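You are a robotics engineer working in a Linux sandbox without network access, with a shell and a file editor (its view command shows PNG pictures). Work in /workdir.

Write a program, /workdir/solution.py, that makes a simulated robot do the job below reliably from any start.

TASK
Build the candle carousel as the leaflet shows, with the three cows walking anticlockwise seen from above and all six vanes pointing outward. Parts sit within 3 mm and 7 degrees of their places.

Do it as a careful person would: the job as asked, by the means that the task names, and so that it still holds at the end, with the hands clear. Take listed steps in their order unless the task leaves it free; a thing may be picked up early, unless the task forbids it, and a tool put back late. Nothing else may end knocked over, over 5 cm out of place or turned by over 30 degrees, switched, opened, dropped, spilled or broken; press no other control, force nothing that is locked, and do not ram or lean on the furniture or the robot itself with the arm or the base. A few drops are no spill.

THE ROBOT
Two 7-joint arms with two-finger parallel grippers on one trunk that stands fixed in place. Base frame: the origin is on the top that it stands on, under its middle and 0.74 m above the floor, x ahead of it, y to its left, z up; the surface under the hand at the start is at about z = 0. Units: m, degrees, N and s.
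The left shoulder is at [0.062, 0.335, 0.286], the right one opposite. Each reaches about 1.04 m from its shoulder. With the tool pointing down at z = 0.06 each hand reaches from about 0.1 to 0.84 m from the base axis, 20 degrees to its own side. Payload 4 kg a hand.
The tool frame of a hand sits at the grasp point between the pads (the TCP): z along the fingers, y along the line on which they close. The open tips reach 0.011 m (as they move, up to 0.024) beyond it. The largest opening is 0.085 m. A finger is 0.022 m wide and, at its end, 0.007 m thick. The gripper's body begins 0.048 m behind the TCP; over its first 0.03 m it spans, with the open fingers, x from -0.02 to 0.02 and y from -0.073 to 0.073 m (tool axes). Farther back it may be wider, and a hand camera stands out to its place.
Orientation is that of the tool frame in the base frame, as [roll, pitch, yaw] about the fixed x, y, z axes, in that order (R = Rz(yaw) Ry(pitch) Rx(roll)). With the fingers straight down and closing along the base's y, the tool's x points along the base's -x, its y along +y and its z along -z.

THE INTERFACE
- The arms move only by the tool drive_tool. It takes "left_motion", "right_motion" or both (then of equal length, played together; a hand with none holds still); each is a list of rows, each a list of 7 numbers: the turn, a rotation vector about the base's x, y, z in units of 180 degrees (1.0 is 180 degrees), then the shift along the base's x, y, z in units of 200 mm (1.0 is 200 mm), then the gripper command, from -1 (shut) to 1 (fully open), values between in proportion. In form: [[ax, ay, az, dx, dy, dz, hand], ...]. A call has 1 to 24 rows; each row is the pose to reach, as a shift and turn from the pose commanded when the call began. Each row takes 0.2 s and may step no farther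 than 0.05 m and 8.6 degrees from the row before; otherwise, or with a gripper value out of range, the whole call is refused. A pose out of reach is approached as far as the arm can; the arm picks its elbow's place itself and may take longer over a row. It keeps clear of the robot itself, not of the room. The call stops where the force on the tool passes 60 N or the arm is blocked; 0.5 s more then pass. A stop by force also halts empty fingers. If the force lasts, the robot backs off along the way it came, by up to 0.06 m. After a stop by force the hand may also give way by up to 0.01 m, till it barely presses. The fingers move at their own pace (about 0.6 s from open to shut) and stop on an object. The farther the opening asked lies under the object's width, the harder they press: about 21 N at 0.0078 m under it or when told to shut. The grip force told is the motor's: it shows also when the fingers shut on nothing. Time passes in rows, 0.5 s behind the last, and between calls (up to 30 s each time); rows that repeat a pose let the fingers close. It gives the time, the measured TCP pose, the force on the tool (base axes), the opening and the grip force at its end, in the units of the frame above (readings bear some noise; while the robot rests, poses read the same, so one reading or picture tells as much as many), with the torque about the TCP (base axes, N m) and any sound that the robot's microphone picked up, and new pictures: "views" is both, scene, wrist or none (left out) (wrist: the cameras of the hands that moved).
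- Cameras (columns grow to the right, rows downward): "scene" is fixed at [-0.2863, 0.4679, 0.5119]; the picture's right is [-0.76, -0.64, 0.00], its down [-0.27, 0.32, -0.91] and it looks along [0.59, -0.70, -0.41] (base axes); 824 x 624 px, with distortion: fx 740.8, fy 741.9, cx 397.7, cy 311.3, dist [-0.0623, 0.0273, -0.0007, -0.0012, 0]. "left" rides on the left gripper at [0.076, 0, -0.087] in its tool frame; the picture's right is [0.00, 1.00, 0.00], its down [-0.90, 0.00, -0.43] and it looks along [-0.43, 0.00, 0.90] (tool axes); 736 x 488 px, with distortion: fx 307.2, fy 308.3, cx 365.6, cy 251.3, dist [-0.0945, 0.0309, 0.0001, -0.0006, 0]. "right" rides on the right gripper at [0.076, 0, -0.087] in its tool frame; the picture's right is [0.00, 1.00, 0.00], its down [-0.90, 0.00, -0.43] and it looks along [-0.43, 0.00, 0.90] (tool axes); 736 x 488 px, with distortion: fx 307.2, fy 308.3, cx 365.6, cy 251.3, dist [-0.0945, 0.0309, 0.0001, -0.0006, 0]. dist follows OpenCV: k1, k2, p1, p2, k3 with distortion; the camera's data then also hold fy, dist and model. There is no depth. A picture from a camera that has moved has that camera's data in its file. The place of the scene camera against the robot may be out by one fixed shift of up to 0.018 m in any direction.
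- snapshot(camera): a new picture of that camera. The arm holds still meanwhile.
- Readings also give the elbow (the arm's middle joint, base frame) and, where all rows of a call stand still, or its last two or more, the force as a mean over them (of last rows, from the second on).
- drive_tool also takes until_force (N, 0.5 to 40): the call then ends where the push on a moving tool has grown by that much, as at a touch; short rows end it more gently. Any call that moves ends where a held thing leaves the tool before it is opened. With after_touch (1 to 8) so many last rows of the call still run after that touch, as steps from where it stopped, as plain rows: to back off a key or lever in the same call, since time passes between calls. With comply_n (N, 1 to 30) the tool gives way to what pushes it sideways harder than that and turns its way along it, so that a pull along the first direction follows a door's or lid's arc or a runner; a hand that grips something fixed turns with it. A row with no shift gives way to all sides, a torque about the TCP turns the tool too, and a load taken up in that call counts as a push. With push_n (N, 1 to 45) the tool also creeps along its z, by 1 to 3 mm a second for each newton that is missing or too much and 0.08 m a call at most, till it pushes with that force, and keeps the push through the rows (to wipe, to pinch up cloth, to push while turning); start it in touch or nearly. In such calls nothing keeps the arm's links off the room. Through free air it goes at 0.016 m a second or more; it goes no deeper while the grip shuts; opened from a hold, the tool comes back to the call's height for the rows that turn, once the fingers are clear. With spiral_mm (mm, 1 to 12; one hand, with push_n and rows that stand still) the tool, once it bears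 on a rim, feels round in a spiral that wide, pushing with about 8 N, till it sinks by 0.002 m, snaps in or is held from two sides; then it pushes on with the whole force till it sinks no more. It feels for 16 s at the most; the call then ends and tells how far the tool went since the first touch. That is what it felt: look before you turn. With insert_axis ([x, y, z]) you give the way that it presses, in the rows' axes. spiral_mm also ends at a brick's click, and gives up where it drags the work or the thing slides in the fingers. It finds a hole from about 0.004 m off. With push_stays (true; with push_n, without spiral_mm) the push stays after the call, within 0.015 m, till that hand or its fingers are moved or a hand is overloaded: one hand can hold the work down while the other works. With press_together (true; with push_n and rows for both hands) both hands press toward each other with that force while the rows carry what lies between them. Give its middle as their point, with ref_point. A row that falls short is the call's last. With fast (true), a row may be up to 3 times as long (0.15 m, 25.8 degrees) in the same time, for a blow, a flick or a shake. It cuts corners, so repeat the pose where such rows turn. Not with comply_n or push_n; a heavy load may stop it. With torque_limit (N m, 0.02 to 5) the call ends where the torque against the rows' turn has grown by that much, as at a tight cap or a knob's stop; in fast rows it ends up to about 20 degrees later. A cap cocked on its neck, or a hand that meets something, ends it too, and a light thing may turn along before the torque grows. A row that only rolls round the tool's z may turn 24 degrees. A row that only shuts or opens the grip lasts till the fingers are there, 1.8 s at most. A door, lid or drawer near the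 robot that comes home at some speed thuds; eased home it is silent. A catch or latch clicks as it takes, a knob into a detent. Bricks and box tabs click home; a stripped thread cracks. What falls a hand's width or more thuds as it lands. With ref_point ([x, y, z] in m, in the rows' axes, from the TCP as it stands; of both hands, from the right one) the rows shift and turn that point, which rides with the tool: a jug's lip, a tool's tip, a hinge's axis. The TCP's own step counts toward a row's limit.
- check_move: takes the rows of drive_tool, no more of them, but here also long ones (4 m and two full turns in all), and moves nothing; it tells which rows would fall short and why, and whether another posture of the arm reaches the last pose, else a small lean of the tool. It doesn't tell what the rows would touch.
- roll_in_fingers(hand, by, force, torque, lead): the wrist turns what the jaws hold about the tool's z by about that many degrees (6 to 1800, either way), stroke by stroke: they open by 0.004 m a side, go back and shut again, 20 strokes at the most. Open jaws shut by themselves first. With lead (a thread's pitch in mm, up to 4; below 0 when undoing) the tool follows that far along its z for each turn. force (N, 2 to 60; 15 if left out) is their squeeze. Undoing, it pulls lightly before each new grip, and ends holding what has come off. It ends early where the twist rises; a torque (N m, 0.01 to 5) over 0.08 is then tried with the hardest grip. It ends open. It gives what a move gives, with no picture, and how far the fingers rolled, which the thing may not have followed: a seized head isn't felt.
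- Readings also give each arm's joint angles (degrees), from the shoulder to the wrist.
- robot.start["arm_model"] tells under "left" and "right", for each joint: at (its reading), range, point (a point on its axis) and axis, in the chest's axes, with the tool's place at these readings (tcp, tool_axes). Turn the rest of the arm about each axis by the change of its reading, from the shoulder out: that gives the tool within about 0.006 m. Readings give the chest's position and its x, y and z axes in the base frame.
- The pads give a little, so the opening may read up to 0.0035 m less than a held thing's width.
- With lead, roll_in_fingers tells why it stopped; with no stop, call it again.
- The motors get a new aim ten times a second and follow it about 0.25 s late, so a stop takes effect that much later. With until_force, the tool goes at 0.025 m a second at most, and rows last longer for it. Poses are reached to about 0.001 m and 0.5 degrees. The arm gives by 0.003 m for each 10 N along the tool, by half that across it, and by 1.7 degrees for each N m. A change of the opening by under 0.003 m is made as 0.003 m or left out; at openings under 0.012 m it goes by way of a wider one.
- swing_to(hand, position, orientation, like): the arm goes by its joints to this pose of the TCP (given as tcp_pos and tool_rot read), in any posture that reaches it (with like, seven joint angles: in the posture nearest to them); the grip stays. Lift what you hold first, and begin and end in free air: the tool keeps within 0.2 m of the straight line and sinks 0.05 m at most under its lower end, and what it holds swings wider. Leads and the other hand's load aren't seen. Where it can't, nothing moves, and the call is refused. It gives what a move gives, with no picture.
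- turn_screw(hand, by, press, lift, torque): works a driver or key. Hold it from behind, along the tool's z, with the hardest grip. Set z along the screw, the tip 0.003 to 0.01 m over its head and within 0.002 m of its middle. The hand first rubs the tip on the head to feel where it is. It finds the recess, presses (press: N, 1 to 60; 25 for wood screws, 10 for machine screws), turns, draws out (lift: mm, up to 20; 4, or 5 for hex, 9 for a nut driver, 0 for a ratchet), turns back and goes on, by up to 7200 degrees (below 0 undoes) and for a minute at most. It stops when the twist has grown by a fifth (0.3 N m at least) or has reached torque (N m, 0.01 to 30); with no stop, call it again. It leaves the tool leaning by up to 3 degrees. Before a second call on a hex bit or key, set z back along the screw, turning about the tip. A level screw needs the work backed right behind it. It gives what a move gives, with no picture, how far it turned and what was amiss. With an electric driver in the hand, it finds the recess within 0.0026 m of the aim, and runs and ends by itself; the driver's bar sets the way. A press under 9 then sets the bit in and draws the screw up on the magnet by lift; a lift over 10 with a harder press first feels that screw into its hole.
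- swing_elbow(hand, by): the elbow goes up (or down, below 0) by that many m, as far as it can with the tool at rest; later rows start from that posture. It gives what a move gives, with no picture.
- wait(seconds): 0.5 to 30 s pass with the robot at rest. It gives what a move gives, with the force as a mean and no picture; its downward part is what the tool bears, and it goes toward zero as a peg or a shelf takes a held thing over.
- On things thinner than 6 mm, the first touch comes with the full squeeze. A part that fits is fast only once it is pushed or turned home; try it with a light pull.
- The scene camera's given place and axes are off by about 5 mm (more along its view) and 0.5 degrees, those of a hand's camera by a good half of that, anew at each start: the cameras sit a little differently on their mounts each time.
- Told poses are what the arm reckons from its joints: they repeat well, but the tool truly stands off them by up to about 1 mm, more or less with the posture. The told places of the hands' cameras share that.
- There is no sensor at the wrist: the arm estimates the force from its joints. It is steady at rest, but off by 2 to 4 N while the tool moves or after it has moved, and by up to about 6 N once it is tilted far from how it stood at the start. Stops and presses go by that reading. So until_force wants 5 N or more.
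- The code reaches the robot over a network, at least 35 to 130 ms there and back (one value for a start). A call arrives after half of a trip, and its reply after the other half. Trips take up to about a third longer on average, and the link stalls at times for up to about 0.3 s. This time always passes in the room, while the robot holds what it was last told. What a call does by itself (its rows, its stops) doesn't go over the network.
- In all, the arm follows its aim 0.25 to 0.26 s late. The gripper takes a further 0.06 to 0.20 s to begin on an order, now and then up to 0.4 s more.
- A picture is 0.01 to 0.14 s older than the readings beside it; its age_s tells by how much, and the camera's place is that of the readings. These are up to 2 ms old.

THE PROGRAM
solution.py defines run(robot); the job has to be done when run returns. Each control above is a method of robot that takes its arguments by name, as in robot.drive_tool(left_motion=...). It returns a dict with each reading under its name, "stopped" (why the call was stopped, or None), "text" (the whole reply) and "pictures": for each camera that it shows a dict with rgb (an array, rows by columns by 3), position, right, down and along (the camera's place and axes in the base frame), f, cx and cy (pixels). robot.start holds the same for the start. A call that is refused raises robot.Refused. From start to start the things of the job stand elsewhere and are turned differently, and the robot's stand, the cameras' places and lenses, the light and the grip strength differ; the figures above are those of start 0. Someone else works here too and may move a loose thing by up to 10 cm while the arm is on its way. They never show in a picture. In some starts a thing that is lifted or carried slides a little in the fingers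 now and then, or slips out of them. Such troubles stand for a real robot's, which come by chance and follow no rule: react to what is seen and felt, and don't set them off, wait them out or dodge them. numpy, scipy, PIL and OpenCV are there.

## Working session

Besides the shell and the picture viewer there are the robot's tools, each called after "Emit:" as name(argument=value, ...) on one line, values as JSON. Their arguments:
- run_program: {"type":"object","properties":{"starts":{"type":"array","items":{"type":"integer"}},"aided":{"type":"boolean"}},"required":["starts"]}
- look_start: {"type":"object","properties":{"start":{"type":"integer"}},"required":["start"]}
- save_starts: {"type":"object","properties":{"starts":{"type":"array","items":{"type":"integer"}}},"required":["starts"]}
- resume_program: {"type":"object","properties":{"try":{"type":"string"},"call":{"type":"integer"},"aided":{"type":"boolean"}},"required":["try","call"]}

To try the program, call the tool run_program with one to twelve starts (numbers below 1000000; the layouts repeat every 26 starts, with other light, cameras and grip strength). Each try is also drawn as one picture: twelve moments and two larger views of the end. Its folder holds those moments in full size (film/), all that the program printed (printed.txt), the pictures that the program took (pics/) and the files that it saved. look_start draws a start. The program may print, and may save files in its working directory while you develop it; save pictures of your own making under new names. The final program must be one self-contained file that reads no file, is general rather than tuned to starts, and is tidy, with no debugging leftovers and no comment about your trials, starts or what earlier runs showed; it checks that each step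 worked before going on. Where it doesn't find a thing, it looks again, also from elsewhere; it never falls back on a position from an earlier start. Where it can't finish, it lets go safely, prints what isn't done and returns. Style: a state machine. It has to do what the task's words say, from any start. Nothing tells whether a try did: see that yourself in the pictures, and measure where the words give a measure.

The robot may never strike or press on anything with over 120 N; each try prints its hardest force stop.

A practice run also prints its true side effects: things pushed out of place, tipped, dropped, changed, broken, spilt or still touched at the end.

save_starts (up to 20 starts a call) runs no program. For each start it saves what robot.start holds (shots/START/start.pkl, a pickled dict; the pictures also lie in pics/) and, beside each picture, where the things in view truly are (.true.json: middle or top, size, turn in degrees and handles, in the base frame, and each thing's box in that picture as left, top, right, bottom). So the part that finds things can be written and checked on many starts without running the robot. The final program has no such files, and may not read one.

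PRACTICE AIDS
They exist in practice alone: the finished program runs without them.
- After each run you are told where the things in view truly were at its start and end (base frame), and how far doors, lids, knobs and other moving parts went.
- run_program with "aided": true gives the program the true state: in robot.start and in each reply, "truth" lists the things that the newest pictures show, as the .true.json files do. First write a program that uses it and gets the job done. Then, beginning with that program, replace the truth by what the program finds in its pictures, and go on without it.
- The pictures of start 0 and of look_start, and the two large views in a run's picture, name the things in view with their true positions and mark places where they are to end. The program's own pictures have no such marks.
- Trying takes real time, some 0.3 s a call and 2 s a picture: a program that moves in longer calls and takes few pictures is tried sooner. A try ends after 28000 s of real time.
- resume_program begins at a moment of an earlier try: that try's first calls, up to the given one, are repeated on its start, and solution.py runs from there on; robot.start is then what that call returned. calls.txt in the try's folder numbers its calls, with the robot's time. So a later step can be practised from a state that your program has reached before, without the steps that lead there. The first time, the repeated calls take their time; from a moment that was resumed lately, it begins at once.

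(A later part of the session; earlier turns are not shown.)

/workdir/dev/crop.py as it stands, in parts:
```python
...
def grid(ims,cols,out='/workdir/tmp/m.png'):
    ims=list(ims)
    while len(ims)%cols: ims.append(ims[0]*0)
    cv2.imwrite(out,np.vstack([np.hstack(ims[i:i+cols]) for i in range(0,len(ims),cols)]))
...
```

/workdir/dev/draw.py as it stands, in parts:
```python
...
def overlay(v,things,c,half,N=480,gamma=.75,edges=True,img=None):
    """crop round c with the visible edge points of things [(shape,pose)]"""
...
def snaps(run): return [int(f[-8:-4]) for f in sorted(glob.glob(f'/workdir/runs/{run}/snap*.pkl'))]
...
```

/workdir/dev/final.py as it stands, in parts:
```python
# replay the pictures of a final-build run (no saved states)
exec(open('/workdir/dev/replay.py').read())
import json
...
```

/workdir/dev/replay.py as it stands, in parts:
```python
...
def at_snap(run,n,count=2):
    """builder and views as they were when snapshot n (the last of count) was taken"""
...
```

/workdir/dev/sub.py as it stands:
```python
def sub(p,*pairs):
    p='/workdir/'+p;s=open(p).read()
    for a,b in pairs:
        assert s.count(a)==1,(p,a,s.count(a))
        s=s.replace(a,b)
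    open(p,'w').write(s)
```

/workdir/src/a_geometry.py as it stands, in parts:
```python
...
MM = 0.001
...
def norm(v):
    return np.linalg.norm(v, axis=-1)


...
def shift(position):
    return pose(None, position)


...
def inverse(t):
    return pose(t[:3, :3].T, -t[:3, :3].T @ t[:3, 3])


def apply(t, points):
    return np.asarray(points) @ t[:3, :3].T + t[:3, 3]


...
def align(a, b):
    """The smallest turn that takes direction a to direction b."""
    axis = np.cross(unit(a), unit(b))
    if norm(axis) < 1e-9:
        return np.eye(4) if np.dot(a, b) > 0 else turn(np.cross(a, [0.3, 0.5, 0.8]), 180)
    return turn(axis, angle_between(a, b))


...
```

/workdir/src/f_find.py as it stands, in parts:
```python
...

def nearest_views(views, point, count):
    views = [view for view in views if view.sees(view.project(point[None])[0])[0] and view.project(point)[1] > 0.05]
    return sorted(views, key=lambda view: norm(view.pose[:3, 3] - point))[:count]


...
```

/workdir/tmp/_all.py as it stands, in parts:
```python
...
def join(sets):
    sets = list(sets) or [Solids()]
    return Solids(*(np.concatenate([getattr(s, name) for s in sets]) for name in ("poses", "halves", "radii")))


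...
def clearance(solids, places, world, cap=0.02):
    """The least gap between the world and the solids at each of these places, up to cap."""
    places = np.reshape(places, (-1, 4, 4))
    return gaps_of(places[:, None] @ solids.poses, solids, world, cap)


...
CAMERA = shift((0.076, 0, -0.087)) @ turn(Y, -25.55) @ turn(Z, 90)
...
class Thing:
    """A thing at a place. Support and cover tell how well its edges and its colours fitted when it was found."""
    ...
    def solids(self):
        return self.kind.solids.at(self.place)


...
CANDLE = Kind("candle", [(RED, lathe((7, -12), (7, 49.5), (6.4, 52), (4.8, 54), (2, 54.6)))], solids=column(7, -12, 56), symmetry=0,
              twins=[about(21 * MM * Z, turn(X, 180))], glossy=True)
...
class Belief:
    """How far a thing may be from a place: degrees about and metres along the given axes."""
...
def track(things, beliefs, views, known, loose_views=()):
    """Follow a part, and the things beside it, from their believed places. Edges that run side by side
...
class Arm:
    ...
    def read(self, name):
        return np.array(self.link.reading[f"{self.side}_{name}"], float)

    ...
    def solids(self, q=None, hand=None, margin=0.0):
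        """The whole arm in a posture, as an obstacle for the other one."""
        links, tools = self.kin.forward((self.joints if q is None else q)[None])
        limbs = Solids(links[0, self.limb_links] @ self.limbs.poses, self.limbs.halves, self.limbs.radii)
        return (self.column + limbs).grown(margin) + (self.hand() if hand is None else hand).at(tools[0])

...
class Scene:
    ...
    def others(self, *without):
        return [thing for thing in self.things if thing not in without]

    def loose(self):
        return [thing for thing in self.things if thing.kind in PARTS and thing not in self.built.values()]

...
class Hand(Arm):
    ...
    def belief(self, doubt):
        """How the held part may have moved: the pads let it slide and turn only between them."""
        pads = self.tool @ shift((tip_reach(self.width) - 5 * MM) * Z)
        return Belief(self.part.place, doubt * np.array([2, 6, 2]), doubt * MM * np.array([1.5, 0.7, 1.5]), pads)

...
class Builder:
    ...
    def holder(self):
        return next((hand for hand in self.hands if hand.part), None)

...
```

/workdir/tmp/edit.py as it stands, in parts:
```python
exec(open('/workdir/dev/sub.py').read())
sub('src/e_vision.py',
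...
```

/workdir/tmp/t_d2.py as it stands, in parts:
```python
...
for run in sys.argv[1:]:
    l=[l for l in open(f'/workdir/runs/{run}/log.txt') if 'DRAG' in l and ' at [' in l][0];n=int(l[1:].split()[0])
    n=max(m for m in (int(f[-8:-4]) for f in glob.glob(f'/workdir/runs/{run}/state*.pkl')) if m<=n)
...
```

```bash
cd /workdir && export OPENBLAS_NUM_THREADS=1 && cat src/a_geometry.py | grep -n "^def \|^class " ; python3 - <<'E'
exec(open('/workdir/dev/sub.py').read())
sub('src/f_find.py',('''def nearest_views(''','''def close_by(thing, known, degrees, metres):
    """The belief in a thing near its place. A round part with nothing else under it can only lie level on the work top."""
    axis, middle = thing.place[:3, 2], thing.middle
    if not thing.kind.symmetry and abs(axis[2]) < 0.7:
        axes = shift((*middle[:2], thing.shape.points[:, 0].max()))
        lying = axes @ align(axis, axis * [1, 1, 0]) @ shift(-middle) @ thing.place
        if clearance(thing.kind.solids, lying, join(other.solids() for other in known))[0] > -3 * MM:
            return Belief(lying, (0.2, 0.2, degrees), (metres, metres, 0.3 * MM), axes)
    return Belief(thing.place, degrees, metres, shift(middle))


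def nearest_views('''))
E
cat > tmp/a.py <<'E'
exec(open('/workdir/dev/replay.py').read())
import re
ims=[]
for s in (235,239,244,246,251,254):
    run=f'027_start{s}'
    ns=[int(m) for m in re.findall(r'\[(\d+) \S+ \S+\]   sight candle',open(f'/workdir/runs/{run}/log.txt').read())]
    for n in ns:
        b,vs=at_snap(run,n,1);sc=b.scene;tool=vs[0].told@inverse(CAMERA)
        c=min((t for t in sc.loose() if t.kind is CANDLE),key=lambda t:norm(t.middle-apply(tool,.06*Z)))
        if c.place[2,2]>.95: continue
        out=f'{s}/{n} {c.middle*1e3} up{c.place[2,2]:.2f} ';oth=sc.others(c)
        for g in (False,True):
            CANDLE.shape.glossy=g;best=None
            for tw in (np.eye(4),*CANDLE.twins):
                t=Thing(CANDLE,c.place@tw);track([t],[close_by(t,oth,10,3*MM)],vs,oth);out+=f'| {t.middle*1e3} s{t.support:.2f} c{t.cover:.2f}'
                best=max(best,t,key=lambda t:t.support if t else -1)
            ims.append(overlay(vs[0],[(best.shape,best.place)],best.middle,.048,260));cv2.putText(ims[-1],f'{s}/{n} {g}',(3,14),0,.5,(0,255,255),1)
        print(out)
grid(ims[:48],8)
E
timeout 560 python3 tmp/a.py
```

```text
25:def unit(v):
30:def norm(v):
34:def pose(rotation=None, position=(0, 0, 0)):
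42:def shift(position):
46:def turn(axis, degrees):
50:def twist(step):
55:def twists(steps):
61:def about(point, motion):
66:def frame(z, x, position=(0, 0, 0)):
73:def inverse(t):
77:def apply(t, points):
81:def rotation_vector(t):
85:def angle_between(a, b):
89:def difference(a, b):
94:def between(a, b, share):
99:def heading(direction):
103:def level(degrees):
107:def upright(position, degrees=0.0):
111:def align(a, b):
119:def wrapped(angle, period=360.0):
235/747 [ 359.07 -172.81    3.75] up0.04 | [ 357.96 -173.04    6.63] s0.81 c0.75| [ 358.88 -172.46    7.04] s0.76 c0.74| [ 356.86 -174.84    7.45] s0.80 c0.83| [ 356.88 -174.34    7.01] s0.74 c0.85
235/813 [ 358.67 -172.4     4.66] up0.06 | [ 363.03 -167.86    6.75] s0.76 c0.36| [ 360.52 -170.23    6.86] s0.79 c0.34| [ 363.   -167.81    6.67] s0.66 c0.36| [ 360.43 -170.21    6.74] s0.70 c0.33
244/912 [ 305.29 -239.53    3.94] up-0.10 | [ 304.21 -238.52    6.78] s0.58 c0.86| [ 306.58 -238.91    6.84] s0.49 c0.79| [ 304.4  -238.33    6.52] s0.65 c0.85| [ 309.5  -239.2     6.74] s0.61 c0.78
244/914 [ 302.68 -238.11    3.77] up-0.02 | [ 304.64 -238.74    6.85] s0.51 c0.87| [ 309.15 -239.53    6.8 ] s0.49 c0.81| [ 304.87 -238.58    6.64] s0.64 c0.87| [ 308.87 -239.27    6.68] s0.61 c0.83
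246/743 [168.4   66.14   2.09] up-0.05 | [168.07  67.26   6.67] s0.73 c0.87| [172.08  65.65   6.78] s0.69 c0.80| [168.13  67.36   6.43] s0.75 c0.86| [172.34  65.64   6.76] s0.68 c0.78
246/752 [190.73  87.52   4.8 ] up-0.01 | [176.35  87.41   7.17] s0.57 c0.63| [181.98  87.63   6.96] s0.41 c0.71| [177.09  89.44   6.75] s0.66 c0.82| [179.16  88.71   6.85] s0.59 c0.83
246/755 [183.09  85.12  10.45] up-0.26 | [183.92  84.71   7.  ] s0.60 c0.48| [185.52  84.13   7.06] s0.61 c0.46| [177.48  89.88   6.88] s0.55 c0.78| [181.16  88.44   6.99] s0.49 c0.76
246/821 [178.95  91.41   0.7 ] up0.04 | [179.23  90.98   6.86] s0.49 c0.78| [179.55  91.06   7.14] s0.47 c0.80| [179.25  91.08   6.9 ] s0.47 c0.78| [177.75  91.68   6.97] s0.44 c0.75
246/887 [178.55  91.62   2.51] up-0.05 | [179.83  90.81   6.99] s0.30 c0.34| [183.    89.56   7.  ] s0.41 c0.41| [180.01  90.95   6.99] s0.44 c0.36| [182.69  89.67   7.  ] s0.47 c0.44
246/944 [180.12  91.17   3.11] up0.01 | [183.68  89.29   7.01] s0.54 c0.80| [181.19  90.13   6.98] s0.52 c0.74| [180.53  90.42   6.79] s0.50 c0.78| [177.77  91.49   6.94] s0.50 c0.76
246/953 [209.55  78.8    4.97] up-0.01 | [207.77  86.41   6.81] s0.57 c0.71| [207.58  86.52   6.87] s0.65 c0.66| [207.29  86.62   6.76] s0.57 c0.70| [204.38  87.68   6.82] s0.58 c0.70
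246/956 [208.49  86.11   6.63] up-0.09 | [206.99  87.75   6.73] s0.52 c0.85| [208.68  86.81  -2.31] s0.69 c0.94| [206.82  87.28   6.63] s0.64 c0.87| [207.02  87.13   1.27] s0.79 c0.92
246/960 [208.47  87.22   5.13] up-0.07 | [203.88  87.49  -2.75] s0.65 c0.85| [203.36  86.77  -1.18] s0.46 c0.84| [204.15  86.4   -0.81] s0.68 c0.85| [204.38  87.22   1.84] s0.70 c0.89
246/1021 [204.89  87.28   2.28] up-0.03 | [207.03  89.36   6.96] s0.40 c0.78| [206.37  84.75   6.98] s0.51 c0.27| [207.06  89.21   6.99] s0.50 c0.71| [207.62  89.11   6.99] s0.43 c0.71
246/1027 [208.5   86.15   0.56] up-0.06 | [207.47  83.78   6.91] s0.61 c0.42| [207.77  83.68   6.9 ] s0.63 c0.42| [208.75  86.63   6.96] s0.44 c0.84| [211.48  85.71   6.97] s0.42 c0.83
246/1084 [209.21  86.2    2.82] up-0.02 | [209.97  85.92   6.86] s0.56 c0.82| [212.87  84.96   6.94] s0.57 c0.77| [209.86  85.96   6.88] s0.59 c0.82| [211.42  85.45   6.8 ] s0.55 c0.81
246/1092 [218.89  66.25   3.03] up-0.04 | [220.59  70.49   6.92] s0.76 c0.84| [223.6   69.47   6.9 ] s0.74 c0.78| [220.63  70.49   6.84] s0.73 c0.84| [222.95  69.7    6.92] s0.72 c0.82
246/1095 [218.04  70.88   4.09] up-0.06 | [220.02  70.91   6.97] s0.69 c0.86| [223.03  69.91   7.  ] s0.68 c0.80| [220.08  70.92   6.92] s0.76 c0.86| [220.36  70.83   6.84] s0.72 c0.85
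246/1098 [218.19  71.53   3.75] up0.04 | [219.03  70.93   7.06] s0.60 c0.81| [221.22  70.11   7.02] s0.59 c0.82| [219.24  70.68   6.8 ] s0.59 c0.81| [221.8   69.77   6.7 ] s0.57 c0.85
246/1107 [250.95  69.08   4.37] up0.04 | [248.84  68.42   6.86] s0.68 c0.79| [246.1   69.4    6.67] s0.71 c0.88| [243.45  70.44   6.7 ] s0.65 c0.82| [245.82  69.54   6.65] s0.64 c0.87
246/1109 [245.18  68.26   2.85] up-0.01 | [245.19  69.92   6.89] s0.71 c0.80| [248.81  68.56   6.9 ] s0.66 c0.81| [246.85  69.32   6.89] s0.76 c0.77| [248.51  68.7    6.89] s0.68 c0.81
246/1118 [241.01  39.66   2.69] up-0.02 | [240.59  42.43   6.86] s0.62 c0.74| [241.95  41.92   6.86] s0.61 c0.79| [237.22  43.68   6.83] s0.75 c0.82| [241.95  41.98   6.84] s0.68 c0.78
246/1121 [239.16  42.04   1.48] up-0.48 | [238.96  43.8    6.89] s0.57 c0.79| [235.85  44.5    6.88] s0.58 c0.82| [235.84  44.8    6.85] s0.66 c0.89| [236.18  44.74   6.7 ] s0.71 c0.87
246/1124 [237.89  44.64  -1.36] up0.48 | [240.99  42.49   6.97] s0.43 c0.70| [235.91  50.99   6.93] s0.55 c0.21| [235.49  45.52   6.79] s0.56 c0.87| [235.9   45.26   6.89] s0.55 c0.88
246/1185 [235.2   43.83   2.63] up-0.05 | [238.25  43.38   6.93] s0.64 c0.84| [239.5   42.93   6.91] s0.61 c0.77| [236.47  44.19   6.91] s0.70 c0.81| [239.37  43.17   6.91] s0.67 c0.77
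246/1188 [239.25  42.24   3.7 ] up-0.02 | [238.14  43.63   7.01] s0.50 c0.77| [236.86  43.94   6.88] s0.54 c0.81| [235.88  44.75   6.88] s0.63 c0.89| [236.32  44.71   6.81] s0.68 c0.87
246/1191 [237.27  45.06   0.82] up0.03 | [238.47  43.12   6.93] s0.67 c0.76| [239.49  42.73   6.92] s0.61 c0.77| [236.47  43.88   6.88] s0.78 c0.76| [239.41  42.85   6.9 ] s0.67 c0.78
246/1200 [244.03  12.41   2.16] up0.04 | [246.71  13.81   6.93] s0.67 c0.75| [239.54  15.5    6.87] s0.58 c0.80| [243.22  14.66   6.9 ] s0.63 c0.77| [243.35  14.57   6.85] s0.68 c0.75
246/1203 [232.46  15.28   0.18] up-0.47 | [227.29  18.69   6.7 ] s0.79 c0.89| [229.84  18.1    6.79] s0.74 c0.91| [227.19  18.72   6.62] s0.75 c0.87| [229.76  18.11   6.72] s0.69 c0.91
246/1207 [234.48  17.48   2.8 ] up0.27 | [231.29  18.19   6.95] s0.49 c0.89| [230.46  17.7    6.91] s0.49 c0.85| [231.26  17.72   6.74] s0.66 c0.91| [229.92  18.03   6.75] s0.72 c0.88
246/1216 [321.38  48.43   0.7 ] up0.29 | [320.55  45.64   6.97] s0.24 c-0.93| [320.13  26.66   7.1 ] s0.32 c-0.88| [324.06  45.46   6.99] s0.09 c-0.93| [321.16  48.81   6.98] s0.10 c-0.96
246/1277 [241.11  52.53   1.84] up-0.05 | [240.53  52.69   6.93] s0.64 c0.81| [243.17  51.9    6.85] s0.70 c0.78| [240.53  52.56   6.85] s0.71 c0.81| [243.48  51.69   6.77] s0.75 c0.77
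246/1280 [242.44  51.22   4.02] up-0.02 | [243.95  52.11   7.03] s0.79 c0.77| [240.66  53.07   6.96] s0.79 c0.85| [243.41  52.29   6.95] s0.79 c0.79| [240.69  53.07   6.95] s0.80 c0.85
251/651 [ 365.28 -173.62    8.19] up-0.05 | [ 366.65 -172.39    6.87] s0.85 c0.72| [ 364.52 -173.36    6.98] s0.82 c0.73| [ 366.56 -172.36    6.85] s0.77 c0.71| [ 364.26 -173.42    6.96] s0.77 c0.73
254/607 [345.14 -90.27  42.81] up0.80 | [344.17 -91.11  42.55] s0.87 c0.88| [344.69 -90.74  41.19] s0.82 c0.90| [344.41 -90.97  42.82] s0.84 c0.88| [344.79 -90.68  41.19] s0.79 c0.90
```

View /workdir/tmp/m.png

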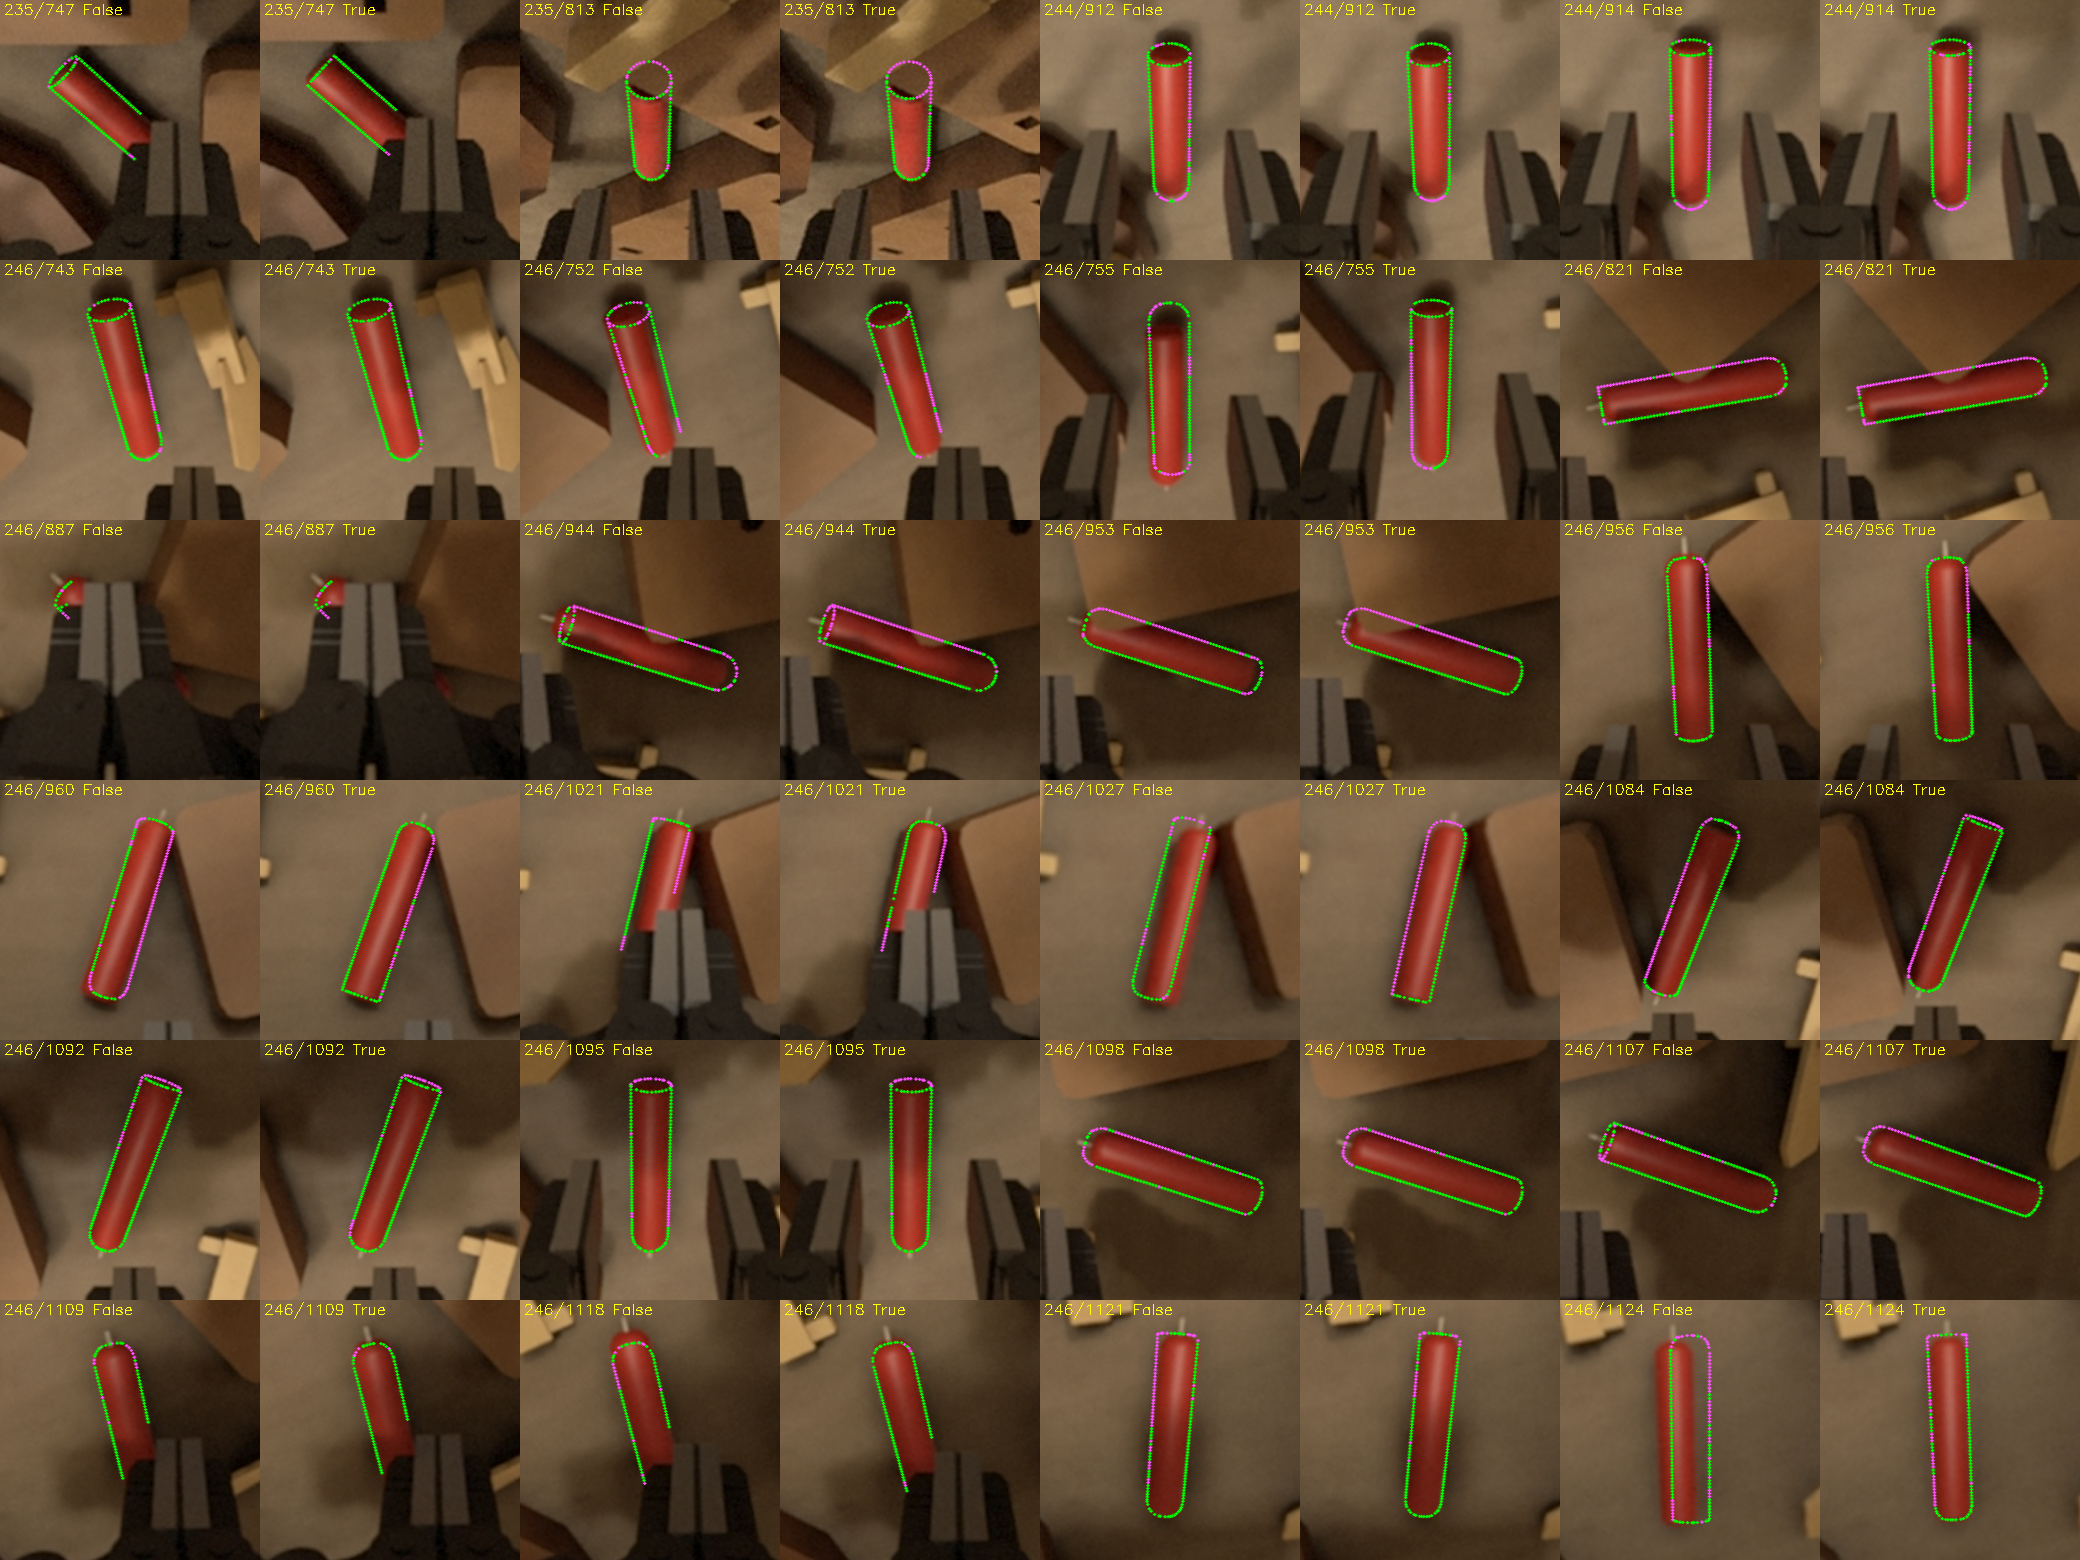

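```bash
cd /workdir && export OPENBLAS_NUM_THREADS=1 && python3 - <<'E'
import json,glob
for f in sorted(glob.glob('shots/*/pics/*scene*.true.json'))[:3]:
    d=json.load(open(f))
    for t in (d if isinstance(d,list) else d.get('things',d)):
        if 'candle' in json.dumps(t) and 'tray' not in json.dumps(t)[:60]: print(f,t)
E
cat > tmp/a.py <<'E'
exec(open('/workdir/dev/replay.py').read())
ims=[]
for s,ns in ((244,(919,925,926,928,929,934,943,944)),(246,(1285,1292,1293,1295,1296,1301,1311,1312))):
    run=f'027_start{s}';al=snaps(run)
    for n in ns:
        if n not in al: print('no',n);continue
        nx=[m for m in sorted(int(f[-8:-4]) for f in glob.glob(f'/workdir/runs/{run}/s[nt]*.pkl')) if m>n]
        b,vs=at_snap(run,n,1);c=b.holder.part;oth=b.scene.others(c)
        t=Thing(CANDLE,c.place);track([t],[b.holder.belief(1)],vs,oth)
        ims.append(overlay(vs[0],[(t.shape,t.place)],t.middle,.045,480));cv2.putText(ims[-1],f'{s}/{n} s{t.support:.2f}',(3,14),0,.5,(0,255,255),1)
grid(ims,4)
E
timeout 560 python3 tmp/a.py
```

```text
shots/0/pics/000_scene.true.json {'name': 'carousel candle', 'centre': [0.233, -0.302, 0.045], 'size': [0.014, 0.014, 0.066], 'yaw': -90.0, 'tilt': 0, 'foot_top_z': [0.012, 0.078], 'box': [465, 321, 477, 362]}
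shots/0/pics/000_scene.true.json {'name': 'carousel candle', 'centre': [0.293, -0.301, 0.045], 'size': [0.014, 0.014, 0.066], 'yaw': -90.0, 'tilt': 0, 'foot_top_z': [0.012, 0.078], 'box': [431, 310, 442, 349]}
shots/1/pics/000_scene.true.json {'name': 'carousel candle', 'centre': [0.297, -0.298, 0.045], 'size': [0.014, 0.014, 0.066], 'yaw': -90.0, 'tilt': 0, 'foot_top_z': [0.012, 0.078], 'box': [446, 231, 455, 256]}
shots/1/pics/000_scene.true.json {'name': 'carousel candle', 'centre': [0.357, -0.298, 0.045], 'size': [0.014, 0.014, 0.066], 'yaw': -90.0, 'tilt': 0, 'foot_top_z': [0.012, 0.078], 'box': [418, 216, 427, 242]}
shots/10/pics/000_scene.true.json {'name': 'carousel candle', 'centre': [0.297, -0.398, 0.045], 'size': [0.014, 0.014, 0.066], 'yaw': -90.0, 'tilt': 0, 'foot_top_z': [0.012, 0.078], 'box': [439, 241, 449, 269]}
shots/10/pics/000_scene.true.json {'name': 'carousel candle', 'centre': [0.357, -0.398, 0.045], 'size': [0.014, 0.014, 0.066], 'yaw': -90.0, 'tilt': 0, 'foot_top_z': [0.012, 0.078], 'box': [412, 228, 420, 256]}
```

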